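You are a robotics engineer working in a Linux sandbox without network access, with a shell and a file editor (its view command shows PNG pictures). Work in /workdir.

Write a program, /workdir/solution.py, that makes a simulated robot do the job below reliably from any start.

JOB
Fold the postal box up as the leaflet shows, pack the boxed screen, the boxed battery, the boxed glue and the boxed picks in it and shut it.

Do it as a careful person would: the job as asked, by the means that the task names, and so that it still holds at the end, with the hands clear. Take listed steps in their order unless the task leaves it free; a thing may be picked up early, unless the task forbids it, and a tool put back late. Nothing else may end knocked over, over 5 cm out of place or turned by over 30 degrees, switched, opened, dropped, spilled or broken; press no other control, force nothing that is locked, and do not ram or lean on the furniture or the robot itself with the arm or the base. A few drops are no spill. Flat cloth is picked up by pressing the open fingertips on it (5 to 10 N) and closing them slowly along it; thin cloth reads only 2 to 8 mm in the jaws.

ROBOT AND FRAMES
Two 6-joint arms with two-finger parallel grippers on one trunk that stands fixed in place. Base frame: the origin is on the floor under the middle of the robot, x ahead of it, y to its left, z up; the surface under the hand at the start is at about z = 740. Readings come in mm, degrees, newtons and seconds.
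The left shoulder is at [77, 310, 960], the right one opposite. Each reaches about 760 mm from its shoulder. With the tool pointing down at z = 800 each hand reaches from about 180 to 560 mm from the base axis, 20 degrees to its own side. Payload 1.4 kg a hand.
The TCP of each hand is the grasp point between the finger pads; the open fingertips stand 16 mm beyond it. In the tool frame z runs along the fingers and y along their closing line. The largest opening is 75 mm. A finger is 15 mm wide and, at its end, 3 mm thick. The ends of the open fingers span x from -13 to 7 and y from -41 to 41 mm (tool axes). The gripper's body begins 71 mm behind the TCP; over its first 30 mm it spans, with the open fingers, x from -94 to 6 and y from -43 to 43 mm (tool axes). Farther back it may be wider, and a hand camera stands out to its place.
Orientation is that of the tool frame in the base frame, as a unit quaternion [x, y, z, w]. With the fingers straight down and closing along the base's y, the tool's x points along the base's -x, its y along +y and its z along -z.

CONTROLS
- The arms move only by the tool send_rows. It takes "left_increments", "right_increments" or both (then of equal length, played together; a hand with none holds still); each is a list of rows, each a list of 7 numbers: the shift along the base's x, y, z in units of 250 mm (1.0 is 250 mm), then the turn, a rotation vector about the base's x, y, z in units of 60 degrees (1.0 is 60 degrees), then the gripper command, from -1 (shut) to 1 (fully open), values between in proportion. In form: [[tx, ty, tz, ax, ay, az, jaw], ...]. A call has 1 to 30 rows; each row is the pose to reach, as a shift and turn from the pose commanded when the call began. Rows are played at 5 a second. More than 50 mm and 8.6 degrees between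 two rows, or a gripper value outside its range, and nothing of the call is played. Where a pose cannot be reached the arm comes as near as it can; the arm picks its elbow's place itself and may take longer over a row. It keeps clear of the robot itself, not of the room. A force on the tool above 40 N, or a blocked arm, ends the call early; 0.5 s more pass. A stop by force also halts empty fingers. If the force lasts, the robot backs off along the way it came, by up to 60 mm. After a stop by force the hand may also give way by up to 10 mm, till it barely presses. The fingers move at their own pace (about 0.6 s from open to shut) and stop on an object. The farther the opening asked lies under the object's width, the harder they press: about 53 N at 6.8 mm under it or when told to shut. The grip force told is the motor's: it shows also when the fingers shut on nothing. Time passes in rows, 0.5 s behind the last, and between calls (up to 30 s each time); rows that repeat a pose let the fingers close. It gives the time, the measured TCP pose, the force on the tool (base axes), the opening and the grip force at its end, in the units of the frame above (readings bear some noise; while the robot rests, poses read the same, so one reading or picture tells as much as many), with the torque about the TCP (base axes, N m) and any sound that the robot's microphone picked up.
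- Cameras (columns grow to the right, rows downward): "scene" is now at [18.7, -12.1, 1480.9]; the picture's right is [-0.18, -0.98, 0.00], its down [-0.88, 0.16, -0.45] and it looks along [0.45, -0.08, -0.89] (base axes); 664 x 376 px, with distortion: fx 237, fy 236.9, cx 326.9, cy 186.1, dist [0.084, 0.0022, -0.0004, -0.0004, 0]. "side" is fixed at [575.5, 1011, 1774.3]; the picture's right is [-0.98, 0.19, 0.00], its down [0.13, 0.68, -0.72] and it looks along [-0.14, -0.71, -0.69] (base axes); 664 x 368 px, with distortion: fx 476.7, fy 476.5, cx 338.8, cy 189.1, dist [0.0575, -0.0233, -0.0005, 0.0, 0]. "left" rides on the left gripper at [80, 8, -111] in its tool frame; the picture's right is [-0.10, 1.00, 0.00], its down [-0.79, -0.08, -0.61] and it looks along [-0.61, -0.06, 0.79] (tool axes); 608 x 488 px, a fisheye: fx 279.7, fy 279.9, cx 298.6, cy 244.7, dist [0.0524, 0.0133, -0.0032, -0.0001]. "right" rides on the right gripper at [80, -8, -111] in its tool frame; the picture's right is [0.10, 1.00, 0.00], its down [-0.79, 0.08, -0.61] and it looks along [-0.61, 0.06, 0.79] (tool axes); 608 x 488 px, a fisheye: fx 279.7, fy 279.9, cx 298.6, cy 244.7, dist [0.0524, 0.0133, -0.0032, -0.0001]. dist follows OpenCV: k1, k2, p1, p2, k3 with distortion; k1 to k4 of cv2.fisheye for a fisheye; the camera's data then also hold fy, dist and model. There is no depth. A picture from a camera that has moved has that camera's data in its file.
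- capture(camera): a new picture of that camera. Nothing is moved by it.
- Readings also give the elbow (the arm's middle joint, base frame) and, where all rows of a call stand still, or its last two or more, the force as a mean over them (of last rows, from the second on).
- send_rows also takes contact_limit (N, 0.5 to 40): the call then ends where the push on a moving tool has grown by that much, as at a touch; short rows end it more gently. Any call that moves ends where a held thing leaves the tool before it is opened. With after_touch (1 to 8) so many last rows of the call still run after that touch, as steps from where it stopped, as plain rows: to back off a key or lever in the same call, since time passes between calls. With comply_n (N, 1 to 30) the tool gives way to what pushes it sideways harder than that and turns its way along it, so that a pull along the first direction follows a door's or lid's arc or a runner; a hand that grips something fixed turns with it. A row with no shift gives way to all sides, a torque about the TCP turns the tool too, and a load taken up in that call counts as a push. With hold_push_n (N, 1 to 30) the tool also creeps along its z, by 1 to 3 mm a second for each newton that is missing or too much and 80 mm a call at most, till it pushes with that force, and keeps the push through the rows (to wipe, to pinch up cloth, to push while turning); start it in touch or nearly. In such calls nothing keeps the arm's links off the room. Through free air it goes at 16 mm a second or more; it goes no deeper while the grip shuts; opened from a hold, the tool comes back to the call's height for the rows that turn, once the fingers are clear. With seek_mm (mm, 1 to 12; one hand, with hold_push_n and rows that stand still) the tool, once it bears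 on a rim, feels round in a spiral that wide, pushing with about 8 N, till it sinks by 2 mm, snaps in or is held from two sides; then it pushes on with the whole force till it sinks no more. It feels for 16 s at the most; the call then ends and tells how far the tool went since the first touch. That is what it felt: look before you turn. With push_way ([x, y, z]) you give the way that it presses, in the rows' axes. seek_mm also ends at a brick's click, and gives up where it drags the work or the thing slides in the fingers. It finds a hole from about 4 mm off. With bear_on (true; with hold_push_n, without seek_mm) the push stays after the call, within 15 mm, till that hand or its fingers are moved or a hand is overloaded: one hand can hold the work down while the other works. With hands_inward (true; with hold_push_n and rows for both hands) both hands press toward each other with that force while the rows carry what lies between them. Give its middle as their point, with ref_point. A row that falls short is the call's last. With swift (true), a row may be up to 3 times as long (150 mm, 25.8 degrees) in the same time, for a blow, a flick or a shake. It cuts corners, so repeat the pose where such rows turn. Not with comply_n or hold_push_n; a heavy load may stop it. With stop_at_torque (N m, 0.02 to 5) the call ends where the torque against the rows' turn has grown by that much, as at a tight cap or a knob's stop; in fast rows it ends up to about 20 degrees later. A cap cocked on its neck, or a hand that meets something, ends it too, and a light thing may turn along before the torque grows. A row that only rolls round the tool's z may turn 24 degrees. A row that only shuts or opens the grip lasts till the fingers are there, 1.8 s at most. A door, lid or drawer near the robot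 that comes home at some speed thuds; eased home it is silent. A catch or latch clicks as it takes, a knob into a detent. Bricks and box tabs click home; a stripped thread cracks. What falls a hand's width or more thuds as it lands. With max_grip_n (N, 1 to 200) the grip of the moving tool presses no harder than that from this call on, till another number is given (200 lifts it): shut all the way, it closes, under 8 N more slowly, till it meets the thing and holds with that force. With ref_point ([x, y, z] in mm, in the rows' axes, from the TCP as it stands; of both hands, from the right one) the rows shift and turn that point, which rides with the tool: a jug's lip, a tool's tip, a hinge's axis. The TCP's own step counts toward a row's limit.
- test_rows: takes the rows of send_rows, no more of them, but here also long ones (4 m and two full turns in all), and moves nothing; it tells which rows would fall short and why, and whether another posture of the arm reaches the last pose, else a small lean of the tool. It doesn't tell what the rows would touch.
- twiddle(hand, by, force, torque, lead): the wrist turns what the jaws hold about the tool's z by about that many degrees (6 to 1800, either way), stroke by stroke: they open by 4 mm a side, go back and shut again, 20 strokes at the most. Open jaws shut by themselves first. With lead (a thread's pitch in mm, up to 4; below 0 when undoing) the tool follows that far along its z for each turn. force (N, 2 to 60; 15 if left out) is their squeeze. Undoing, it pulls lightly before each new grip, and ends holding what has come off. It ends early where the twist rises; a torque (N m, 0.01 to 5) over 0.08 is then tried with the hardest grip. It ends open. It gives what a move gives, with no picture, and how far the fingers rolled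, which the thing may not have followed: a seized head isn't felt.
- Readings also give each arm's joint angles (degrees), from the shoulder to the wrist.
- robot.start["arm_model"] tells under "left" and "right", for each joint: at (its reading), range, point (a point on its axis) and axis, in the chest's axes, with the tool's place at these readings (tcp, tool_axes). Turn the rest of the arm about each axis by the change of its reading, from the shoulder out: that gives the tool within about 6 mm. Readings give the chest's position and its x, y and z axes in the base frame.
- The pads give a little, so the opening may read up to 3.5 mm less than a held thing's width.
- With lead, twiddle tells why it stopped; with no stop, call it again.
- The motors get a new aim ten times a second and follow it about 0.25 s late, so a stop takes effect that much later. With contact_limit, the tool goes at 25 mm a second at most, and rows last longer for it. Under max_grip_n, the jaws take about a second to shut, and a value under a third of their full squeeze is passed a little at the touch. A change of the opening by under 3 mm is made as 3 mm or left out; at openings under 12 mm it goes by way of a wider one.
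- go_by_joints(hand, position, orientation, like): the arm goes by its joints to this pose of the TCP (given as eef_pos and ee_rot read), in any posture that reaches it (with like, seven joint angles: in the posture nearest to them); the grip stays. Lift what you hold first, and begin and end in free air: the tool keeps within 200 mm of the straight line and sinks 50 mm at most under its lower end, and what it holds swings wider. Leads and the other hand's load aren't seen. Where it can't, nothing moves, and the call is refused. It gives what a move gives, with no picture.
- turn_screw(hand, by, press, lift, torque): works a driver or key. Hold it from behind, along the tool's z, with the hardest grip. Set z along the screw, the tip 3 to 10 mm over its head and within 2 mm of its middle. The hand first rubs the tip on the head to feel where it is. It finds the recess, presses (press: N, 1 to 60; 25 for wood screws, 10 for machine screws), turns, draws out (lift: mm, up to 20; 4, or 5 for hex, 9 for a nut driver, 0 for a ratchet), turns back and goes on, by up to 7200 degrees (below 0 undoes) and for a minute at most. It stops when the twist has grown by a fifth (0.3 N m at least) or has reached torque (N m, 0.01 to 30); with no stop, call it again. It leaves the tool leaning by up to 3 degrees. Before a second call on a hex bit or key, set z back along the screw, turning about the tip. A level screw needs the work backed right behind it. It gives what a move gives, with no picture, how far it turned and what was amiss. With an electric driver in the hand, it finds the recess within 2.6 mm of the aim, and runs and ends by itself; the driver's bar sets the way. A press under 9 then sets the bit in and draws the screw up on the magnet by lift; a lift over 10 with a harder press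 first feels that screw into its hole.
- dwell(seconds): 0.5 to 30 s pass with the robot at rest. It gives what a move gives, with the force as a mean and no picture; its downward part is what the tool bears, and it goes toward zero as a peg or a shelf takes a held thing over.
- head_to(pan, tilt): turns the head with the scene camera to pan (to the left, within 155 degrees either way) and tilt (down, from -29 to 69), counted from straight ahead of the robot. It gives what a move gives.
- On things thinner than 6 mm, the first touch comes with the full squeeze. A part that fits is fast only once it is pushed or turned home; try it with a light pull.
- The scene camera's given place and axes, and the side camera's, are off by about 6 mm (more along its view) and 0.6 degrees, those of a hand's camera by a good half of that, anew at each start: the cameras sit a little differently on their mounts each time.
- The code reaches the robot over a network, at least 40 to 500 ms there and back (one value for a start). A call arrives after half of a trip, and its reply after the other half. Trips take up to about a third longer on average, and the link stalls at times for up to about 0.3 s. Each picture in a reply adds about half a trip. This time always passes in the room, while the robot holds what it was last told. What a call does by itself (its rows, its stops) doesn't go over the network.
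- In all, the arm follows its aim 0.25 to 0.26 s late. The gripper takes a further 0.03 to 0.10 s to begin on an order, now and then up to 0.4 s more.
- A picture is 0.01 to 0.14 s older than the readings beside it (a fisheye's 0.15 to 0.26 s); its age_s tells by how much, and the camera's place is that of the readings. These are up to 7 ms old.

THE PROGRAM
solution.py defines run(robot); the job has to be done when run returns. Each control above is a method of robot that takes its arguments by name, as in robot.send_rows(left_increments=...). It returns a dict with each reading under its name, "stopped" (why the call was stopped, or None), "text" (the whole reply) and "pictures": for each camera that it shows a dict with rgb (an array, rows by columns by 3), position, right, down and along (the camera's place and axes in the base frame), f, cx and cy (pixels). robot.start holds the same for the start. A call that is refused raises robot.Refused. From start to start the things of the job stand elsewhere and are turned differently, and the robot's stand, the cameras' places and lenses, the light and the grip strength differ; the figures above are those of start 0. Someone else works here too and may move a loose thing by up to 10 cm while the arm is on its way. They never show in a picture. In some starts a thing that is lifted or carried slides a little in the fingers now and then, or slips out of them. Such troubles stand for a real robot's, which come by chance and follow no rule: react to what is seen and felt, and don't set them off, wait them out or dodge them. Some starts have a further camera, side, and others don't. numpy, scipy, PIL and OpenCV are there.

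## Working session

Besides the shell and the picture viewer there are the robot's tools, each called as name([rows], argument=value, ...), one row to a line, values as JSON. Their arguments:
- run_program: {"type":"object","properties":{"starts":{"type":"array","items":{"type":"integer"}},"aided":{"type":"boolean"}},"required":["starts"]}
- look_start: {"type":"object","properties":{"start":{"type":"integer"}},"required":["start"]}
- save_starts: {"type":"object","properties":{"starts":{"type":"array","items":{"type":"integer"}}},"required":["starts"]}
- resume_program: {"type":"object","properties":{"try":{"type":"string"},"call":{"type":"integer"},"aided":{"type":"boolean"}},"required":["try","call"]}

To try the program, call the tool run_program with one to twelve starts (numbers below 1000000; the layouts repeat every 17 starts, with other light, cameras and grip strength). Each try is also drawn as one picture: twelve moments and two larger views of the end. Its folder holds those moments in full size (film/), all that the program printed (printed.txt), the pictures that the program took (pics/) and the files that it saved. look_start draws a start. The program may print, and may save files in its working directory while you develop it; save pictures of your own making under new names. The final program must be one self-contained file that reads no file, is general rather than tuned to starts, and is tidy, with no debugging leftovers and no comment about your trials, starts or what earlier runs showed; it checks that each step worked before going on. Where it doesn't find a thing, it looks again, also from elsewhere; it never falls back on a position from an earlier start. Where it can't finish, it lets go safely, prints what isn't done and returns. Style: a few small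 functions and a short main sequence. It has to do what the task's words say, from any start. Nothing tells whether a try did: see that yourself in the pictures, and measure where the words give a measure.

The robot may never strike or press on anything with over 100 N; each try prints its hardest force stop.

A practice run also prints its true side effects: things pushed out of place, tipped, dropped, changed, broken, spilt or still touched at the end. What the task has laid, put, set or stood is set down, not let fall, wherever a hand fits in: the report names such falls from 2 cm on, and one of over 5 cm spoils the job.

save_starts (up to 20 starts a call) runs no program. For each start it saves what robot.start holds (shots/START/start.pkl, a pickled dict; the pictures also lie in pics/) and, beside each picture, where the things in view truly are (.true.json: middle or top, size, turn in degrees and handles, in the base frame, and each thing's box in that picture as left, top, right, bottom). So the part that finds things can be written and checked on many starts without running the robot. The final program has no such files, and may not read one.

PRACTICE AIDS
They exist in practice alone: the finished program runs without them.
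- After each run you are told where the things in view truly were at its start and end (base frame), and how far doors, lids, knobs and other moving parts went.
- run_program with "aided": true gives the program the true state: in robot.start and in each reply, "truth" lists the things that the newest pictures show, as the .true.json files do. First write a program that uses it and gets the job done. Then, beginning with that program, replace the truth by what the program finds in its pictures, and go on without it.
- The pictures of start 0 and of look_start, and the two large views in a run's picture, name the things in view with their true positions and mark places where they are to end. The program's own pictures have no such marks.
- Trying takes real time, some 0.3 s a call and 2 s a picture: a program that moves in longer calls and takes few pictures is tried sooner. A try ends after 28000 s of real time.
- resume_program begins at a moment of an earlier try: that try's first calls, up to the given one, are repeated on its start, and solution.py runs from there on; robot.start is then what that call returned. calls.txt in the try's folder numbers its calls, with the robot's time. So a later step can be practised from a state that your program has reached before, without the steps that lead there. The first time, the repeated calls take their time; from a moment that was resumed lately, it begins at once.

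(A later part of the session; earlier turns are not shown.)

```bash
cd /workdir/dev; cat p_blank.py; cat d_dev.py; cat build.py; cat e18.py; cat e17.py; cat lg; cat vw.py; cat off.py; cat t3.py
```

```text
# ---------------------------------------------------------------- finding the blank

TABLE = 740.0
CARD = 3.0
# half of the flat blank's outline in its own frame: x across, y toward the lid, origin in the floor's middle
OUTLINE = np.array([
    (0, -182.5), (37, -182.5), (37, -185.5), (69, -185.5), (69, -182.5), (96, -182.5), (99.2, -129), (101, -129),
    (103, -138), (138, -138), (147.7, -119), (148.2, -79), (150, -79), (150, 78), (148.2, 78), (148.2, 115.5),
    (138.4, 134), (103, 134), (99, 135.5), (110, 140), (120.7, 150.2), (130, 164.5), (138.1, 182), (138.1, 262),
    (99, 276.8), (97, 283), (93.6, 283), (81.3, 324), (0, 324)])


def placed(points, spot):
    """Points of the box's frame in the base frame; spot is the floor's x, y and turn."""
    return points @ rot(Z * spot[2]).T + vec(spot[0], spot[1], TABLE)


def outline_samples(step=6.0):
    points, normals = [], []
    for a, b in zip(OUTLINE, OUTLINE[1:]):
        length = np.linalg.norm(b - a)
        t = (b - a) / length
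        for d in np.arange(3, length - 2.9, step) if length > 10 else []:
            for s in (1, -1):
                points.append([s * (a[0] + t[0] * d), a[1] + t[1] * d, CARD])
                normals.append([s * t[1], -t[0], 0])
    return np.array(points), np.array(normals)


def card_map(rgb, wood):
    """1 where the picture is bright and bluer than the table, 0 on the table."""
    rgb = rgb + 1
    tint = np.log(rgb[..., 2] / rgb[..., 0]) - np.log(wood[2] / wood[0])
    return np.clip((tint - 0.1) / 0.15, 0, 1) * (rgb[..., 2] > wood[2])


def search_blank(view):
    """The blank's rough spot and how well it matches."""
    res = 4.0
    x, y = np.arange(-60, 900, res), np.arange(-640, 640, res)
    top = view.from_above(x, y, TABLE + CARD)
    near = top[(x > 300) & (x < 600)].reshape(-1, 3) + 1
    warmth = near[:, 0] / near[:, 2] * (near[:, 1] > np.median(near[:, 1]) * 0.7)
    wood = np.median(near[warmth > np.percentile(warmth, 60)], 0)
    card = card_map(top, wood).astype(np.float32)
    shape = np.vstack([OUTLINE, OUTLINE[::-1] * [-1, 1]]) - [0, 70]
    best = (-1, None)
    for turn in range(0, 360, 4):
        inside = np.zeros((151, 151), np.uint8)
        corners = shape @ rot(Z * turn)[:2, :2].T / res + 75
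        cv2.fillPoly(inside, [np.round(corners[:, ::-1]).astype(np.int32)], 1)
        rim = cv2.dilate(inside, np.ones((9, 9))) - inside
        score = cv2.matchTemplate(card, (inside / inside.sum() - rim / rim.sum()).astype(np.float32), cv2.TM_CCORR)
        i, j = np.unravel_index(score.argmax(), score.shape)
        if score[i, j] > best[0]:
            best = score[i, j], vec(x[i + 75] + 70 * sin(turn), y[j + 75] - 70 * cos(turn), wrap(turn))
    return best


def edge_profiles(view, points, normals, tangents, reach, camera=None):
    """The drop in brightness along a line across each edge: the lines' pixels, their ways and the drops."""
    uv = view.project(points, camera)
    along = view.project(points + tangents, camera) - uv
    n = along[:, ::-1] * [-1, 1] / np.linalg.norm(along, axis=1)[:, None]
    n *= np.sign(((view.project(points + normals, camera) - uv) * n).sum(1))[:, None]
    line = (uv[:, None] + np.arange(-reach - 1, reach + 1.01, 0.5)[:, None] * n[:, None]).astype(np.float32)
    profile = cv2.remap(view.blue, line[..., 0], line[..., 1], cv2.INTER_LINEAR, borderValue=np.nan)
    return line[:, 1:-1], n, (profile[:, :-2] - profile[:, 2:]) / (profile[:, 1:-1] + 30)


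def find_edges(*where):
    """Where the card's bright face ends near each outline point: the points found, their pixels and normals."""
    line, n, drop = edge_profiles(*where)
    drop = np.nan_to_num(drop)
    i, k = np.arange(len(n)), drop[:, 1:-1].argmax(1) + 1
    a, b, c = drop[i, k - 1], drop[i, k], drop[i, k + 1]
    ok = (b > 0.03) & (a > 0) & (c > 0) & (b >= a) & (b >= c)
    shift = 0.25 * (a - c) / np.minimum(a - 2 * b + c, -1e-9)
    return ok, (line[i, k] + shift[:, None] * n)[ok], n[ok]


def match_outline(view, spot, reaches):
    """Fit the camera's place to the flat blank at spot; return the outline points seen, their pixels and normals."""
    points, normals = outline_samples()
    world, facing, x = placed(points, spot), normals @ rot(Z * spot[2]).T, np.zeros(6)
    camera = lambda x: (view.place + x[:3], rot(x[3:]) @ view.axes)
    for reach in reaches:
        ok, uv, n = find_edges(view, world, facing, np.cross(facing, Z), reach, camera(x))
        miss = lambda x: ((view.project(world[ok], camera(x)) - uv) * n).sum(1)
        x = least_squares(lambda x: np.r_[miss(x), x[:3] / 30, x[3:] / 6], x, loss='cauchy', f_scale=reach / 5).x
    good = np.abs(miss(x)) < 1.0
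    return points[ok][good], uv[good], n[good]


def fit_spot(view, spot):
    points, uv, n = match_outline(view, spot, (6, 4, 3, 2))
    return least_squares(lambda s: ((view.project(placed(points, s)) - uv) * n).sum(1), spot).x


def find_fingertips(views):
    """Pixels of the two fingertips in pictures that one camera took with its fingers open."""
    grey = np.max([v.rgb.astype(np.float32).mean(2) for v in views], 0)
    found = []
    for u0, v0 in ((226, 210), (372, 210)):
        patch = cv2.resize(grey[v0 - 30:v0 + 25, u0 - 28:u0 + 28], None, fx=4, fy=4, interpolation=cv2.INTER_CUBIC)
        labels = cv2.connectedComponents((patch < np.percentile(patch, [4, 55]).mean()).astype(np.uint8))[1]
        v, u = np.nonzero(labels == np.bincount(labels[-1][labels[-1] > 0], minlength=1).argmax())
        found.append((u0 - 28.4 + u[v <= v.min() + 8].mean() / 4, v0 - 30.5 + v.min() / 4))
    return np.array(found)


def calibrate(rig, spot, views):
    """Fit the errors of both arms and of the scene camera, and the blank's spot, to pictures of the blank."""
    opened = [[v for v in views if v.arm is arm and v.width > 70] for arm in rig.arms]
    tips = [(vs[0], find_fingertips(vs)) for vs in opened]
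    x = prior = np.r_[Arm.PRIOR, Arm.PRIOR, np.zeros(6), spot]
    spread = np.r_[Arm.SPREAD, Arm.SPREAD, [7.0] * 3, [0.6] * 3, 30, 30, 10]
    share = {rig.left: slice(0, 21), rig.right: slice(21, 42), None: slice(42, 48)}
    camera = functools.cache(lambda view, errors: view.camera(np.array(errors)))

    def edge_misses(x, view, points, uv, n):
        return ((view.project(placed(points, x[48:]), camera(view, tuple(x[share[view.arm]]))) - uv) * n).sum(1)

    def misses(x):
        out = [(x - prior) / spread]
        out += [edge_misses(x, *s) * w * np.sqrt((10 if s[0].arm else 60) / len(s[1])) for s, w in zip(seen, trust)]
        for v, uv in tips:
            p, R = v.arm.true_pose(v.motors, v.joints, x[share[v.arm]])
            ends = p + np.array([[5.5, -38.8, 0], [5.5, 38.8, 0]]) @ R.T
            out.append((v.project(ends, v.camera(x[share[v.arm]])) - uv).ravel() / 0.7)
        return np.concatenate(out)

    for reaches in ((26, 16, 8, 4, 3), (8, 4, 3), (4, 3)):
        seen = [(v, *match_outline(v, x[48:], reaches if v.arm else (5, 3, 2))) for v in views]
        seen = [s for s in seen if len(s[1]) > 50]
        trust = np.ones(len(seen))
        for _ in range(3):
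            x = least_squares(misses, x, x_scale=spread, max_nfev=4).x
            scatter = np.array([np.sqrt(np.mean(edge_misses(x, *s) ** 2)) for s in seen])
            trust = 1 / np.sqrt(1 + (scatter / 1.5) ** 4)
        rig.left.errors, rig.right.errors, rig.scene_errors = x[:21], x[21:42], x[42:48]
        for v in views:
            v.place, v.axes = v.camera(x[share[v.arm]])
    return x[48:], scatter


def tool(heading, lean=0.0, toward=0.0):
    """Fingers down with the hand's camera looking along heading, then leaned so that they point toward a heading."""
    return rot(lean * vec(sin(toward), -cos(toward), 0)) @ rot(Z * heading) @ DOWN


def parked(arm):
    return vec(270, 470 * arm.side, 990), tool(20 * arm.side)


def survey(rig, arm, spot):
    """Pictures of the blank by one hand's camera from several postures."""
    s, views = arm.side, []
    x = np.clip(spot[0] - 30, 330, 400)
    for dx, y, z, heading, lean, toward, opening in (
            (-80, 230, 900, -50, 10, -50, 75), (0, 60, 850, -130, 30, -40, 75), (60, -60, 840, -140, 15, -60, 75),
            (70, -40, 830, -30, 15, -20, 0), (-30, -60, 820, 40, 20, -90, 0), (-30, 70, 820, -10, 12, 170, 0),
            (-110, 60, 830, 0, 20, 0, 0), (90, 170, 840, -110, 20, -110, 75)):
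        rig.move({arm: [(vec(x + dx, y * s, z), tool(heading * s, lean, toward * s), opening)]}, rest=2)
        views.append(rig.look(arm))
    rig.move({arm: [(vec(300, 300 * s, 950), tool(0)), parked(arm)]})
    return views


def find_blank(rig):
    rig.move({arm: [parked(arm)] for arm in rig.arms})
    rig.take(rig.robot.head_to(pan=0, tilt=60))
    scene = rig.look()
    score, spot = search_blank(scene)
    spot = fit_spot(scene, spot)
    views = [scene] + survey(rig, rig.left, spot) + survey(rig, rig.right, spot)
    result = calibrate(rig, spot, views)
    print('blank', score, spot, result, '\n', rig.left.errors, '\n', rig.right.errors, '\n', rig.scene_errors)
    return result[0]


# ================================================================ development harness
import sys, pickle, base64, traceback, time
np.set_printoptions(precision=1, suppress=True, linewidth=220)
SHORT = {'back wall': 'B', 'lid': 'L', 'right lid wing': 'Wr', 'left lid wing': 'Wl', 'right back ear': 'EBr', 'left back ear': 'EBl', 'lid flap': 'FL',
         'right side': 'Sr', 'left side': 'Sl', 'front wall': 'F', 'right front ear': 'EFr', 'left front ear': 'EFl', 'wall top': 'T', 'inner wall': 'I'}

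class Tap:
    """Counts and logs the calls."""
    def __init__(self, robot, n=0):
        self.r, self.n, self.start, self.Refused = robot, n, robot.start, robot.Refused
        self.views = []; self.truth = None; self.last = None
    def __getattr__(self, name):
        def call(**kw):
            rep = getattr(self.r, name)(**kw); self.n += 1
            if name == 'capture': self.truth = rep.get('truth')
            elif name != 'test_rows':
                self.last = rep
                if rep.get('stopped'): print(f'   [{self.n}] stopped:', rep['stopped'][:40] if 'as was asked' in rep['stopped'] else rep['stopped'][:250])
                for k in rep:
                    if k not in self.start and k not in ('truth', 'taken') and 'joints allow' not in k and 'mean force' not in k: print(f'   [{self.n}]', k, str(rep[k])[:250])
            return rep
        return call

def truth_line(truth):
    if not truth: return ''
    a = {SHORT[t['name'][11:]]: t['now'] for t in truth if 'now' in t}
    b = [f"box {t['centre']} {t['yaw']:.0f} t{t['tilt']:.0f}" for t in truth if t['name'] == 'postal box']
    return ' '.join(b) + ' ' + ' '.join(f'{k}={a[k]:.0f}' for k in sorted(a) if abs(a[k]) > 0.6)

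_look = Rig.look
def look(self, arm=None):
    v = _look(self, arm)
    if isinstance(self.robot, Tap):
        ok, buf = cv2.imencode('.png', v.rgb)
        self.robot.views.append(dict(n=self.robot.n, hand=arm.hand if arm else None, png=buf.tobytes(), data={k: x for k, x in v.data.items() if k != 'rgb'},
                                 place=v.place, axes=v.axes, truth=self.robot.truth, read=self.robot.last and {k: x for k, x in self.robot.last.items() if k not in ('pictures', 'truth', 'text')},
                                 errors=[a.errors for a in self.arms] + [self.scene_errors]))
    return v
Rig.look = look

def snap(rig, tag, *arms, side=False):
    """Pictures for the log, with the truth."""
    seen = {}
    if side:
        try: rig.robot.capture(camera='side'); seen.update({t['name']: t for t in rig.robot.truth or []})
        except rig.robot.Refused: pass
    for a in arms or [None]:
        rig.look(a); seen.update({t['name']: t for t in rig.robot.truth or []})
    print(f'[{rig.robot.n}] {tag}:', truth_line(list(seen.values())))
    return seen

def mark(rig, name, state):
    robot = rig.robot; rig.robot = None
    open(f'ck_{name}.pkl', 'wb').write(pickle.dumps((robot.n, freeze(state))))
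    rig.robot = robot
    print(f'[{robot.n}] checkpoint {name}')

def freeze(o, memo=None):
    memo = {} if memo is None else memo
    if id(o) in memo: return memo[id(o)]
    if type(o).__name__ in ('Rig', 'Arm', 'Chain', 'Job', 'Box'):
        d = memo[id(o)] = {'__cls__': type(o).__name__}
        d.update({k: freeze(v, memo) for k, v in o.__dict__.items()}); return d
    if type(o).__name__ == 'View': return None
    if type(o).__name__ == 'Step': return {'__step__': tuple(o)}
    if isinstance(o, (list, tuple)): return type(o)(freeze(v, memo) for v in o)
    if isinstance(o, dict): return {k: freeze(v, memo) for k, v in o.items()}
    return o

def thaw(o, memo=None):
    memo = {} if memo is None else memo
    if id(o) in memo: return memo[id(o)]
    if isinstance(o, dict) and '__step__' in o: return Step(*o['__step__'])
    if isinstance(o, dict) and '__cls__' in o:
        x = memo[id(o)] = object.__new__(globals()[o['__cls__']])
        x.__dict__.update({k: thaw(v, memo) for k, v in o.items() if k != '__cls__'}); return x
    if isinstance(o, (list, tuple)): return type(o)(thaw(v, memo) for v in o)
    if isinstance(o, dict): return {k: thaw(v, memo) for k, v in o.items()}
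    return o

def run(robot):
    old = sys.stdout; sys.stdout = open('log.txt', 'w')
    n, state = (0, None) if not CHECKPOINT else pickle.loads(base64.b64decode(CHECKPOINT))
    tap = Tap(robot, n)
    try:
        main(tap, thaw(state))
    except Exception:
        traceback.print_exc(file=sys.stdout)
    finally:
        sys.stdout.close(); sys.stdout = old
        pickle.dump(tap.views, open('views.pkl', 'wb'))

def _box(lo, hi, n=(5, 5, 3)):
    return np.stack(np.meshgrid(*[np.linspace(a, b, k) for a, b, k in zip(lo, hi, n)]), -1).reshape(-1, 3)
def hand_cloud(opening):
    f = [(x, s * (opening / 2 + t), -d) for d, t, x0 in ((0, 1.5, -5), (20, 6, -22), (40, 16, -39), (62, 28, -57)) for x in (x0, (x0 + 6) / 2, 6) for s in (-1, 1)]
    f = np.array(f, float); f[:, 1] = f[:, 1].clip(-55, 55)
    return np.vstack([f, _box((-94, -50, -117), (6, 50, -87), (7, 7, 3)), _box((-79, -35, -215), (-9, 35, -117), (4, 4, 6)), _box((68, -22, -148), (105, 22, -112), (3, 3, 3)), _box((6, -8, -130), (70, 8, -115), (4, 2, 2))])
def arm_cloud(arm, p, R, opening):
    """p, R: motor TCP pose."""
    q = arm.chain.inverse(p, R)
    if q is None: return p[None], -99
    pts = arm.chain.forward(q)[2]
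    fore = pts[2] + np.linspace(0.3, 1, 6)[:, None] * (pts[3] - pts[2])
    fore = (fore[:, None] + 35 * np.vstack([np.eye(3), -np.eye(3)])).reshape(-1, 3)
    return np.vstack([hand_cloud(opening) @ R.T + p + R @ TIP, fore]), np.minimum(q - arm.chain.limits[:, 0], arm.chain.limits[:, 1] - q).min()
_play = Rig.play
def play(self, tracks, options):
    from scipy.spatial import cKDTree
    worst = [999, 999, 999]
    n = len(next(iter(tracks.values())))
    for k in sorted({*range(0, n, 2), n - 1}):
        cl = []
        for a in self.arms:
            c, m = arm_cloud(a, *(a.motor_pose(*tracks[a][k][:2]) if a in tracks else a.aim), a.opening); cl.append(c)
            if a in tracks:
                d = np.maximum(c - [150, 999, 855], [0, -999, 770] - c).clip(0)
                worst[1], worst[2] = min(worst[1], np.linalg.norm(d, axis=1).min()), min(worst[2], m)
        worst[0] = min(worst[0], cKDTree(cl[0]).query(cl[1])[0].min())
    if worst[0] < 35 or worst[1] < 20 or worst[2] < 6: print(f'   [{self.robot.n + 1}] TIGHT hands {worst[0]:.0f} platform {worst[1]:.0f} joints {worst[2]:.0f}')
    return _play(self, tracks, options)
Rig.play = play


def local_names(box):
    n, f = ('r', 'l') if box.side > 0 else ('l', 'r')
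    d = {'B': 'back', 'L': 'lid', 'FL': 'flap', 'F': 'front', 'T': 'top', 'I': 'inner'}
    for k, name in (('S', 'side'), ('EF', 'front ear'), ('EB', 'back ear'), ('W', 'wing')):
        d[k + n], d[k + f] = 'near ' + name, 'far ' + name
    return d
def true_angles(box, truth):
    names = local_names(box)
    return {names[SHORT[t['name'][11:]]]: t['now'] for t in truth or [] if 'now' in t}
def abbr(n): return ''.join(w[0] for w in n.split()).upper() if ' ' in n else n
def true_box(truth):
    return ' '.join(f"{t['centre'][0]:.0f},{t['centre'][1]:.0f},{t['centre'][2]:.0f} {t['yaw']:.0f} t{t['tilt']:.0f}" for t in truth or [] if t['name'] == 'postal box')
def report(job, view, box, share):
    t = true_angles(box, job.rig.robot.truth)
    print(f'[{job.rig.robot.n}] look {box.origin} {box.turn:.1f} q{share:.2f} | {true_box(job.rig.robot.truth)} |',
          ' '.join(f"{abbr(n)} {a:.0f}/{t[n]:.0f}" if n in t else f'{abbr(n)} {a:.0f}' for n, a in box.angles.items() if abs(a) > 0.6 or abs(t.get(n, 0)) > 0.6))
NOTES = True
def note(job, arm, text, cams=None):
    if not NOTES: return
    t = {}; last = job.rig.robot.last
    for a in cams or [arm]:
        job.rig.look(a); t.update(true_angles(job.box, job.rig.robot.truth))
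    print(f'[{job.rig.robot.n}] {text}: tip {job.tip(arm)} F {job.box.axes.T @ arm.force} w {arm.width:.1f} g {last[arm.hand + "_finger_force"]:.0f} | {true_box(job.rig.robot.truth)} |',
          ' '.join(f'{abbr(n)} {a:.0f}' for n, a in t.items() if abs(a) > 0.6))
#!/usr/bin/env python3
"""build.py exp.py [run_dir checkpoint_name] -> ../solution.py"""
import sys, base64, pickle, os
os.chdir('/workdir/dev')
parts = [p for p in open('PARTS').read().split()]
src = ''.join(open(p).read() for p in parts) + open('d_dev.py').read() + '\n' + open(sys.argv[1]).read()
ck = ''
if len(sys.argv) > 2:
    raw = open(f'/workdir/runs/{sys.argv[2]}/ck_{sys.argv[3]}.pkl', 'rb').read()
    ck = base64.b64encode(raw).decode(); print('resume try', sys.argv[2], 'call', pickle.loads(raw)[0])
src += f'\nCHECKPOINT = {ck!r}\n'
compile(src, 'solution.py', 'exec')
open('/workdir/solution.py', 'w').write(src)
open('/workdir/dev/lib.py', 'w').write(''.join(open(p).read() for p in parts) + open('d_dev.py').read())
def main(robot, job):
    rig = job.rig; rig.robot = robot
    job.roll_front()
    job.clear(job.front)
    job.release(job.back)
    snap(rig, 'end', None, side=True)
    mark(rig, 'front', job)
def main(robot, job):
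    rig = job.rig; rig.robot = robot
    job.lift_front()
    job.clear(job.front)
    job.hold(job.back, -25, 15)
    job.scoop(job.front, 'inner', -20, -182.5, 'front', dict(top=14, inner=6), 88)
    job.box.angles['front'] = 49
    mark(rig, 'held', job)
    job.roll_front()
    job.clear(job.front)
    job.release(job.back)
    snap(rig, 'end', None, side=True)
#!/bin/bash
cd /workdir/runs; d=${1:-$(ls -dt * | head -1)}; echo $d; grep -v 'the force on the tool changed by' $d/log.txt | grep -v '^blank\|^ \[\|^    [~^]\|^Traceback\|in run$\|main(tap' | cut -c1-${W:-220}
#!/usr/bin/env python3
"""vw.py run cols scale [crop x0,y0,x1,y1|-] n1 n2 ... : pictures by call number (ranges a-b)"""
import sys, pickle, cv2, numpy as np, os, glob
run = sys.argv[1]
if run == '.': run = os.path.basename(max(glob.glob('/workdir/runs/*'), key=os.path.getmtime))
cols, sc, crop = int(sys.argv[2]), float(sys.argv[3]), sys.argv[4]
V = pickle.load(open(f'/workdir/runs/{run}/views.pkl', 'rb')); ims = []
for a in sys.argv[5:]:
    only = None
    if a[0] in 'slr': only, a = a[0], a[1:]
    lo, hi = (list(map(int, a.split('-'))) * 2)[:2]
    for e in V:
        if lo <= e['n'] <= hi and (not only or (e['hand'] or 's')[0] == only):
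            im = cv2.imdecode(np.frombuffer(e['png'], np.uint8), 1)[:, :, ::-1]
            if crop != '-': x0, y0, x1, y1 = map(int, crop.split(',')); im = im[y0:y1, x0:x1]
            s = sc
            if crop == '-' and not e['hand']: im = im[40:290, 180:490]; s = sc * 1.95
            im = cv2.resize(np.ascontiguousarray(im), None, fx=s, fy=s, interpolation=cv2.INTER_CUBIC if s > 1 else cv2.INTER_AREA)
            cv2.putText(im, f"{e['n']} {e['hand'] or ''}", (4, 16), 0, 0.55, (0, 0, 255), 2); ims.append(im)
H = max(i.shape[0] for i in ims); W = max(i.shape[1] for i in ims)
m = np.zeros((H*((len(ims)+cols-1)//cols), W*cols, 3), np.uint8)
for k, i in enumerate(ims): m[(k//cols)*H:(k//cols)*H+i.shape[0], (k%cols)*W:(k%cols)*W+i.shape[1]] = i
cv2.imwrite('/tmp/a.png', m); print(len(ims), m.shape)
from lib import *
import lib
def load(run):
    s = int(run.split('start')[1].split('_')[0]) % 17
    st = pickle.load(open(f'/workdir/shots/{s}/start.pkl', 'rb'))
    class R: start = st
    rig = Rig(R); out = []
    for e in pickle.load(open(f'/workdir/runs/{run}/views.pkl', 'rb')):
        if e['read']: rig.take(e['read'])
        rig.left.errors, rig.right.errors, rig.scene_errors = [np.r_[x, np.zeros(5)] if len(x) == 16 else x for x in e['errors']]
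        pic = dict(e['data'], rgb=cv2.imdecode(np.frombuffer(e['png'], np.uint8), 1))
        v = View(pic, rig, getattr(rig, e['hand']) if e['hand'] else None); v.n = e['n']; v.truth = e['truth']
        out.append(v)
    return rig, out
def tile(ims, cols, path='/tmp/a.png'):
    H = max(i.shape[0] for i in ims); W = max(i.shape[1] for i in ims)
    m = np.zeros((H*((len(ims)+cols-1)//cols), W*cols, 3), np.uint8)
    for k, i in enumerate(ims): m[(k//cols)*H:(k//cols)*H+i.shape[0], (k%cols)*W:(k%cols)*W+i.shape[1]] = i
    cv2.imwrite(path, m[:, :, ::-1])
def overlay(v, box, sc=1.0):
    im = cv2.resize(np.ascontiguousarray(v.rgb), None, fx=sc, fy=sc, interpolation=cv2.INTER_CUBIC)
    P = box.placed(box.edges(v.place))[0]
    for u in v.project(P): cv2.circle(im, tuple(np.round(((u + .5) * sc - .5) * 16).astype(int).tolist()), 14, (255, 0, 0), -1, cv2.LINE_AA, 4)
    cv2.putText(im, str(v.n), (4, 16), 0, 0.55, (255, 0, 0), 2)
    return im
from off import *
def ck(run, name):
    return thaw(pickle.load(open(f'/workdir/runs/{run}/ck_{name}.pkl', 'rb'))[1])
if __name__ == '__main__':
    rig, spot = ck('008_start3', 'cal'); job = Job(rig, spot); a = job.front
    for lean in (28, 15, 0):
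      for f in (None, -22 * Z):
        R = rot(np.cross(-X, Z) * -3) @ tool(90, lean, 90)
        p, Rw, o = job.way(a, [Step(vec(-135, -45, 5), R, 63, f)])[0]
        mp = a.motor_pose(p, Rw); c, m = arm_cloud(a, *mp, 63)
        d = np.linalg.norm(np.maximum(c - [150, 999, 855], [0, -999, 770] - c).clip(0), axis=1)
        print(lean, p, mp[0], a.joints_for(p, Rw), d.min(), d.argmin(), len(c), c[d.argmin()])
    print(a.errors)
```

```bash
cd /workdir; ls runs; ls start0 start0/pics; ls shots/3 shots/3/*; cat runs/029_start3/log.txt | head -60
```

```text
002_start3
003_start2
003_start3
004_start3
005_start3
006_start3
007_start3
008_start3
009_start3
010_start3
011_start3
012_start3
013_start3
014_start3
015_start3
016_start3
017_start3
018_start3
019_start3
020_start3
021_start3
022_start3
023_start3
024_start3
025_start3
026_start3
027_start3
028_start3
029_start3
start0:
pics

start0/pics:
000_left.json
000_left.png
000_right.json
000_right.png
000_scene.json
000_scene.png
000_side.json
000_side.png
shots/3/start.pkl

shots/3:
pics
start.pkl

shots/3/pics:
000_left.json
000_left.png
000_left.true.json
000_right.json
000_right.png
000_right.true.json
000_scene.json
000_scene.png
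000_scene.true.json
000_side.json
000_side.png
000_side.true.json
[175] raised: tip [-17.8 -94.5  67.4] F [-0.8 -0.9  1.5] w 60.0 g 0 | 385,12,741 -177 t0 | inner 18 top 11 front 84 NBE 88 NFE 88 NS 72 FFE 88 FBE 84 FS 75
[177] down 55: tip [-18.6 -69.7  53.8] F [ 0.5 -1.2  5. ] w 60.3 g 1 | 385,12,741 -177 t0 | top 19 inner 29 front 95 NFE 105 NBE 88 NS 72 FFE 109 FBE 84 FS 75
[179] down 80: tip [-18.8 -70.5  48.3] F [0.1 0.5 6.5] w 60.5 g 2 | 385,12,741 -177 t0 | top 24 inner 38 front 95 NFE 109 NBE 88 NS 73 FFE 112 FBE 84 FS 75
[181] down 100: tip [-19.7 -67.   47.3] F [ 1.2 -4.5 14.1] w 53.0 g 2 | 385,12,741 -177 t0 | top 27 inner 46 front 96 NFE 115 NBE 88 NS 75 FFE 119 FBE 84 FS 74
[183] down 120: tip [-22.  -62.8  47.8] F [ 3.  -8.6 27.8] w 41.3 g 0 | 385,12,741 -177 t0 | top 31 inner 48 front 96 NFE 117 NBE 88 NS 77 FFE 120 FBE 84 FS 76
[185] down 140: tip [-22.9 -61.3  45.4] F [ 3.  -3.6 32.7] w 30.7 g 15 | 385,11,741 -177 t0 | inner 52 top 33 front 95 NFE 119 NBE 88 NS 79 FFE 122 FBE 84 FS 79
   [186] stopped: stopped in row 3 (left hand): the force on the tool passed its limit at 44 N (the readings are from after the stop); the commanded pose is now the measured one
   [186] stops so far 1, the hardest at 44 N
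   [186] stopped in row 3 (left hand) the force on the tool passed its limit at 44 N (the readings are from after the stop); the commanded pose is now the measured one
Traceback (most recent call last):
  File "solution.py", line 970, in run
    main(tap, thaw(state))
    ~~~~^^^^^^^^^^^^^^^^^^
  File "solution.py", line 1036, in main
    job.roll_front()
    ~~~~~~~~~~~~~~^^
  File "solution.py", line 846, in roll_front
    self.go(arm, *down, step=6, rest=2, max_grip_n=30)
    ~~~~~~~^^^^^^^^^^^^^^^^^^^^^^^^^^^^^^^^^^^^^^^^^^^
  File "solution.py", line 704, in go
    raise Halt(f'the {arm.hand} hand was stopped: {stopped}')
<run_path>.Halt: the left hand was stopped: stopped in row 3 (left hand): the force on the tool passed its limit at 44 N (the readings are from after the stop); the commanded pose is now the measured one
```

```bash
cd /workdir/dev; python3 vw.py 029_start3 3 0.7 - 175-185; ls ../runs/029_start3 ../runs/029_start3/film ../runs/029_start3/pics | head -60
```

```text
6 (684, 1278, 3)
../runs/029_start3:
calls.txt
film
film.png
log.txt
pics
printed.txt
solution.py
views.pkl

../runs/029_start3/film:
00_390s.png
01_390s.png
02_411s.png
03_411s.png
04_435s.png
05_435s.png
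06_459s.png
07_459s.png
08_484s.png
09_484s.png
10_495s.png
11_495s.png

../runs/029_start3/pics:
220_left.json
220_left.png
222_left.json
222_left.png
225_left.json
225_left.png
227_left.json
227_left.png
229_left.json
229_left.png
231_left.json
231_left.png
```

View /tmp/a.png

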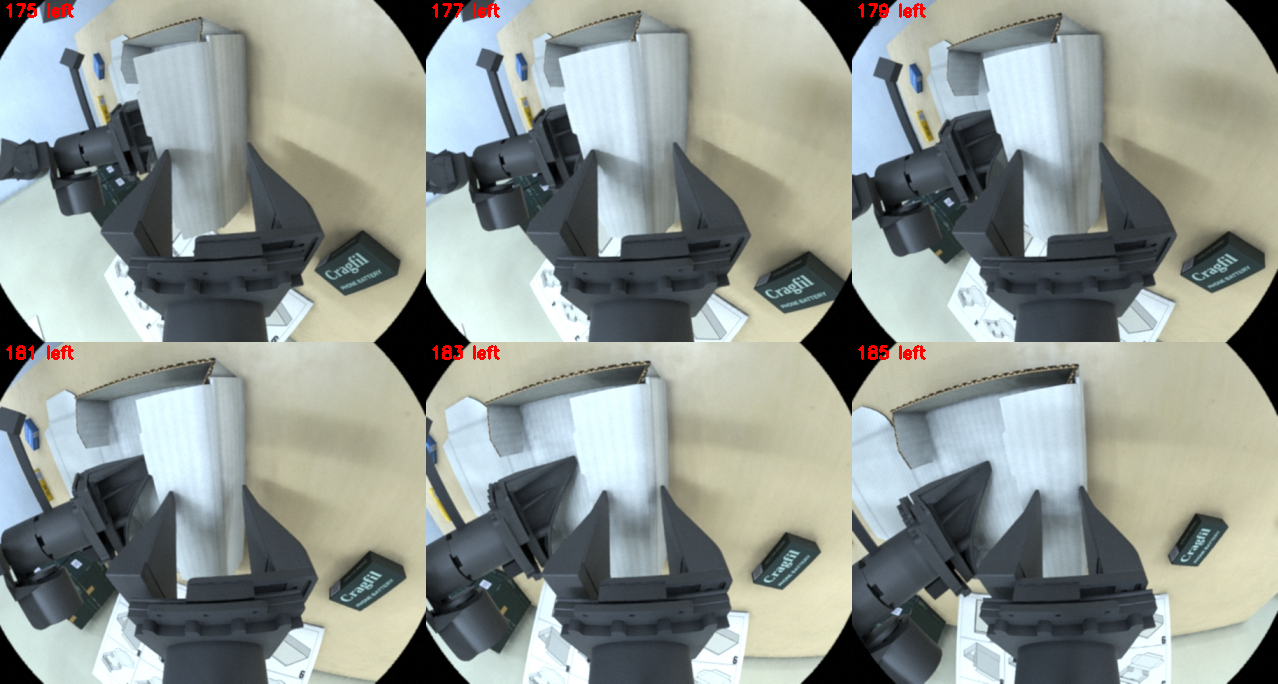

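```bash
cd /workdir/runs; for r in 012 013 014 015 016 017 018; do echo == $r; grep -v 'changed by' ${r}_start3/log.txt | cut -c1-200 | head -40; done
```

```text
== 012
   [40] stopped: stopped in row 5 (right hand): the force
right land [-0.3 -2.6 -0.3] free 0.4 [-1.2 -0.9 14.2]
   [44] stopped: stopped in row 5 (left hand): the force 
left land [-0.7  1.2 -0.7] free 0.3 [-0.1 -0.5 10.2]
pad [5.3 1.3 1.8] [-6.8 -1.6  6.8]
[48] edge: box [392.0, 3.0, 741.0] -178 t0 
2 [5.5 1.  0.8] [-6.3  0.1 -0.9] [ 1.5  0.6 28.2] [50] lift: box [392.0, 3.0, 741.0] -178 t0 
4 [ 5.6  1.  -0.1] [-5.2 -0.6 -1.2] [ 1.9 -0.8 28.3] [52] lift: box [392.0, 3.0, 741.0] -178 t0 Sr=1
7 [ 5.3  0.8 -0.9] [-4.3  1.  -1.3] [ 0.5 -0.1 28.9] [54] lift: box [392.0, 3.0, 741.0] -178 t0 Sr=3
10 [ 5.2  1.1 -1.1] [-4.4 -1.  -2.2] [ 2.  -0.1 28.1] [56] lift: box [392.0, 3.0, 741.0] -178 t0 Sr=6
20 [16.6 -2.4  2.1] [ 0.5  0.6 -0.5] [ 0.1  0.1 28.1] [58] lift: box [392.0, 3.0, 741.0] -178 t0 
   [59] left hand out of reach, approached as far as the arm can row 2 (row 2: the arm would meet the robot's body; short by 23.0 mm and 1.0 degrees)
Traceback (most recent call last):
  File "solution.py", line 572, in run
    main(tap, thaw(state))
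    ~~~~^^^^^^^^^^^^^^^^^^
  File "solution.py", line 611, in main
    rig.move({L: [(B(156, v, 30) + f, Rl, opening)]}, rest=3)
    ~~~~~~~~^^^^^^^^^^^^^^^^^^^^^^^^^^^^^^^^^^^^^^^^^^^^^^^^^
  File "solution.py", line 230, in move
    stopped = self.play({arm: t[k:k + size] for arm, t in tracks.items()}, options)
  File "solution.py", line 245, in play
    raise Halt('an arm is in the way of the robot itself')
<run_path>.Halt: an arm is in the way of the robot itself
== 013
   [40] stopped: stopped in row 5 (right hand): the force
right land [-0.3 -2.6 -0.3] free 0.4 [-1.2 -0.9 14.2]
   [44] stopped: stopped in row 5 (left hand): the force 
left land [-0.7  0.6 -0.5] free -0.1 [-2.   1.1  6.3]
[46] checkpoint ready
[4.6 3.4 1.4] [-12.5   0.1   6.9]
[48] edge: box [393.0, 4.0, 741.0] -179 t0 
12 [36.9 -7.  10.8] [ 0.  -0.3 -0.8] [ 1.3 -1.2 29.5] [50] lift: box [397.0, 5.0, 741.0] 180 t0 
20 [36.  -7.2 11. ] [ 0.4 -0.7 -1.5] [ 0.4 -0.3 27.8] [52] lift: box [397.0, 5.0, 741.0] 180 t0 
30 [33.2 -6.9  7.7] [-0.6 -0.4 -0.5] [ 1.9 -1.1 29.3] [54] lift: box [397.0, 5.0, 741.0] 180 t0 
45 [24.2 -5.7  3.5] [-0.2  0.6 -0.6] [ 0.9 -1.1 28.2] [56] lift: box [397.0, 5.0, 741.0] 180 t0 
60 [11.9 -3.4 -0.1] [ 0.6  0.2 -0.6] [ 1.  -0.1 28. ] [58] lift: box [397.0, 5.0, 741.0] 180 t0 
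[58] checkpoint lifted
[62] end: box [397.0, 5.0, 741.0] 180 t0 
== 014
   [40] stopped: stopped in row 5 (left hand): the force 
left land [-1.3  0.3 -0.9] free 1.5 [-1.  -0.1  6.9]
[-4.9 -0.9 -1.9] [ 0.8 -1.7 20.8] 69.1
[43] down: box [392.0, 3.0, 741.0] -178 t0 
[43] checkpoint ready
[-4.4  0.1 -1.9] [-1.4 -0.5 20.7] 49.8 13.2
[45] shut: box [390.0, 3.0, 742.0] -178 t0 
2 [-6.6 -0.1 -1.7] [-1.7 -1.9 22.6] 49.8 [0.11, -0.64, -0.05] [47] lift: box [390.0, 3.0, 741.0] -178 t0 Sr=7
8 [-6.2  0.2 -1.5] [-1.8 -0.9 17.9] 49.4 [0.09, -0.58, 0.0] [49] lift: box [390.0, 3.0, 741.0] -178 t0 Sr=13
15 [-0.7 -1.1 -4.2] [ 0.2  0.1 15.9] 31.7 [0.07, -0.21, 0.0] [51] lift: box [388.0, 3.0, 741.0] -178 t0 
25 [  6.4  -2.9 -11.6] [-1.1  2.1  5.1] 0.0 [0.02, 0.02, 0.0] [53] lift: box [384.0, 3.0, 741.0] -177 t0 
35 [  7.1  -2.7 -15.8] [-2.8  2.4  4.2] 0.0 [0.08, 0.07, 0.01] [55] lift: box [385.0, 3.0, 741.0] -177 t0 
Traceback (most recent call last):
  File "solution.py", line 573, in run
    main(tap, thaw(state))
    ~~~~^^^^^^^^^^^^^^^^^^
  File "solution.py", line 625, in main
    rig.move({L: [L.pressing(p, R, -Z * 18, h)]}, step=5)
                  ~~~~~~~~~~^^^^^^^^^^^^^^^^^^
  File "solution.py", line 182, in pressing
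    q = self.chain.inverse(*self.motor_pose(p, R))
                            ~~~~~~~~~~~~~~~^^^^^^
  File "solution.py", line 176, in motor_pose
    raise Halt(f'the {self.hand} hand cannot reach {np.round(p)}')
<run_path>.Halt: the left hand cannot reach [276.  12. 760.]
== 015
[-4.1  0.9 -3.1] [-1.1 -1.4 25.4] 53.1 14.7
[45] shut: box [390.0, 3.0, 741.0] -178 t0 
2 [-4.  -0.2 -2.3] [-1.4 -0.9 23.8] 53.0 16.0 [0.12, -0.66, -0.05] [47] lift: box [390.0, 3.0, 741.0] -178 t0 Sr=6
8 [-3.5 -0.3 -2.2] [-0.9 -0.9 20.9] 52.6 14.4 [0.08, -0.71, -0.07] [49] lift: box [390.0, 3.0, 741.0] -178 t0 Sr=13
14 [-2.1 -0.8 -3.6] [ 0.8 -1.1 21.1] 39.4 0.1 [0.09, -0.34, 0.02] [51] lift: box [390.0, 3.0, 741.0] -178 t0 Sr=3
== 016
[-11.4   1.8  -2.9] [-0.   3.2  0.8] [-2.2 -1.8 25. ] 50.9 14.9 [0.11, -0.16, 0.03]
(-1, 6, 13, 20, 27, 34) [-2.7 -0.7 -8.7] [-4.2  3.   8.6] 25.6 0.0 [0.02, 0.04, 0.01] [46] lift: box [386.0, 4.0, 741.0] -177 t0 Sr=5
== 017
   [40] stopped: stopped in row 5 (right hand): the force
right land [-0.6  0.   0.6] free -0.3 [ 1.4 -0.1  8.7]
table 20 [-0.2  7.9  0.5] [-0.8 -3.9  4.7]
table 40 [-0.1 27.5  0.3] [ 0.9 -3.7  4.9]
table 60 [-0.5 46.5  0.4] [ 0.7 -3.   5.1]
table 80 [-0.7 67.7  0.4] [ 1.3 -5.   5.8]
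   [49] stopped: stopped in row 6 (left hand): the force 
left land [-0.5  0.2 -1.5] free 0.5 [-1.9 -0.1  8.6]
[-3.   0.1 -1.8] [-0.1  0.5 -0. ] [ 1.  -1.9 23.3] 60.0 [0.08, 0.31, -0.01]
[52] down: box [391.0, 8.0, 741.0] -178 t0 
[52] checkpoint ready
[-1.3 -0.1 -1.6] [-0.2  0.2  0.1] [-1.4  1.  22. ] 54.4 10.9 [0.03, -0.3, 0.0] [54] shut: box [389.0, 8.0, 741.0] -178 t0 
6 [-0.9 -0.2 -1.8] [-0.7 -0.7 17.5] 54.1 8.8 [0.1, -0.61, -0.01] [56] lift: box [389.0, 8.0, 741.0] -178 t0 Sr=10
[58] open: box [389.0, 8.0, 741.0] -178 t0 
[-2.1  0.2 -1.6] [-0.2  0.2  0.2] [-0.2 -1.9 22. ] 53.8 13.5 [0.11, -0.33, 0.0] [61] shut: box [389.0, 8.0, 741.0] -178 t0 
10 [-1.3 -0.1 -1.8] [-0.9 -1.7 19. ] 53.1 10.6 [0.08, -0.67, 0.01] [63] lift: box [389.0, 8.0, 741.0] -178 t0 Sr=15
[65] open: box [389.0, 8.0, 741.0] -178 t0 
[-2.7  0.1 -1.5] [-0.3  0.2  0.3] [-2.1 -1.8 21.4] 53.3 13.9 [0.1, -0.52, -0.07] [68] shut: box [388.0, 8.0, 741.0] -178 t0 
14 [-1.4 -0.2 -1.8] [-0.3 -0.3 18.2] 52.5 8.8 [0.08, -0.62, 0.02] [70] lift: box [388.0, 8.0, 741.0] -178 t0 Sr=19
[72] open: box [388.0, 8.0, 741.0] -178 t0 Sr=4
[-2.8  0.2 -1.9] [-0.1  0.2  0.3] [-1.6 -1.1 23.4] 52.6 14.2 [0.03, -0.52, -0.01] [75] shut: box [388.0, 8.0, 741.0] -178 t0 Sr=4
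20 [ 1.3 -1.5 -4.4] [ 2.3 -0.9 15.7] 34.6 0.0 [0.06, -0.12, 0.0] [77] lift: box [388.0, 8.0, 741.0] -178 t0 Sr=7
[79] open: box [386.0, 8.0, 741.0] -177 t0 Sr=7
[-7.  -1.  -1.2] [-0.4  1.3  0.3] [-2.8 -0.9 24.9] 46.6 14.0 [0.12, -0.46, 0.04] [82] shut: box [386.0, 8.0, 742.0] -177 t0 Sr=6
28 [-4.5 -0.9 -1.6] [-2.5 -0.9 15.9] 44.5 11.0 [0.07, -0.3, 0.05] [84] lift: box [387.0, 8.0, 741.0] -177 t0 Sr=39
[86] open: box [387.0, 8.0, 741.0] -177 t0 Sr=16
== 018
   [41] stopped: stopped in row 6 (left hand): the force 
left land [-1.2  0.5 -1.4] free 0.4 [-1.1  0.1  8.3]
[ 0.3 -1.  24.3] 52.5 11.4 [0.09, -0.24, 0.02] [45] shut: box [389.0, 3.0, 741.0] -178 t0 
18 [-0.1  0.1 -2.6] [-0.5  0.6 21.9] 51.4 11.8 [0.0, -0.62, -0.01] [47] lift: box [389.0, 3.0, 741.0] -178 t0 Sr=23
[49] open: box [389.0, 3.0, 741.0] -178 t0 Sr=6
[-1.7  0.3 -1.9] [-1.7 -0.5 21.5] 51.5 14.3 [0.07, -0.56, -0.07] [51] shut: box [389.0, 3.0, 741.0] -178 t0 Sr=10
35 [-0.2 -0.3 -3.8] [-0.7  0.1 15.6] 44.2 1.5 [0.14, -0.28, 0.07] [53] lift: box [391.0, 3.0, 741.0] -178 t0 Sr=42
[55] open: box [391.0, 3.0, 742.0] -178 t0 Sr=12
[-8.   9.  -1.1] [ 0.3  0.1 21. ] 44.5 11.3 [0.06, -0.4, 0.0] [57] shut: box [390.0, 3.0, 742.0] -178 t0 Sr=11
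35 [-4.5  8.1 -1.6] [-1.9  2.9 16.7] 43.0 11.5 [0.01, -0.29, -0.01] [59] lift: box [390.0, 3.0, 741.0] -178 t0 Sr=47
[61] open: box [390.0, 3.0, 742.0] -178 t0 Sr=18
[-7.3  8.4 -1.2] [-1.4  0.3 21.8] 44.5 12.6 [-0.02, -0.48, 0.0] [63] shut: box [389.0, 3.0, 742.0] -178 t0 Sr=18
35 [-4.2  7.4 -2.3] [-0.1  1.4 17.1] 43.0 12.1 [0.05, -0.24, 0.04] [65] lift: box [389.0, 3.0, 741.0] -178 t0 Sr=53
[67] open: box [389.0, 2.0, 742.0] -178 t0 Sr=20
[-8.4  7.8 -1.1] [-1.8  1.2 23. ] 44.0 11.8 [-0.06, -0.49, -0.02] [69] shut: box [388.0, 2.0, 742.0] -178 t0 Sr=20
0 [-4.3  0.7 12.2] 42.6 11.0 [0.0, -0.19, 0.01] [71] over: box [398.0, 3.0, 742.0] -177 t0 Sr=23
[73] open: box [398.0, 3.0, 742.0] -177 t0 Sr=20
10 [-4.   0.2 14.1] 39.0 15.0 [-0.05, -0.29, 0.01] [75] over: box [402.0, 4.0, 741.0] -177 t0 Sr=33
[77] open: box [402.0, 4.0, 742.0] -177 t0 Sr=20
20 [-3.  -0.4 16.6] 37.4 15.0 [-0.2, -0.34, -0.12] [79] over: box [403.0, 4.0, 741.0] -177 t0 Sr=44
[81] open: box [403.0, 4.0, 742.0] -177 t0 Sr=11
28 [-1.5 -0.7 17.8] 38.2 16.3 [-0.15, -0.37, -0.15] [83] over: box [403.0, 4.0, 741.0] -177 t0 Sr=42
[85] open: box [403.0, 4.0, 746.0] -177 t3 B=1 Sr=9
[88] wait: box [403.0, 4.0, 742.0] -177 t0 Sr=19
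[90] wait: box [403.0, 4.0, 742.0] -177 t0 Sr=19
[92] wait: box [403.0, 4.0, 742.0] -177 t0 Sr=19
[92] checkpoint near
[94] end: box [403.0, 4.0, 742.0] -177 t0 Sr=19
```

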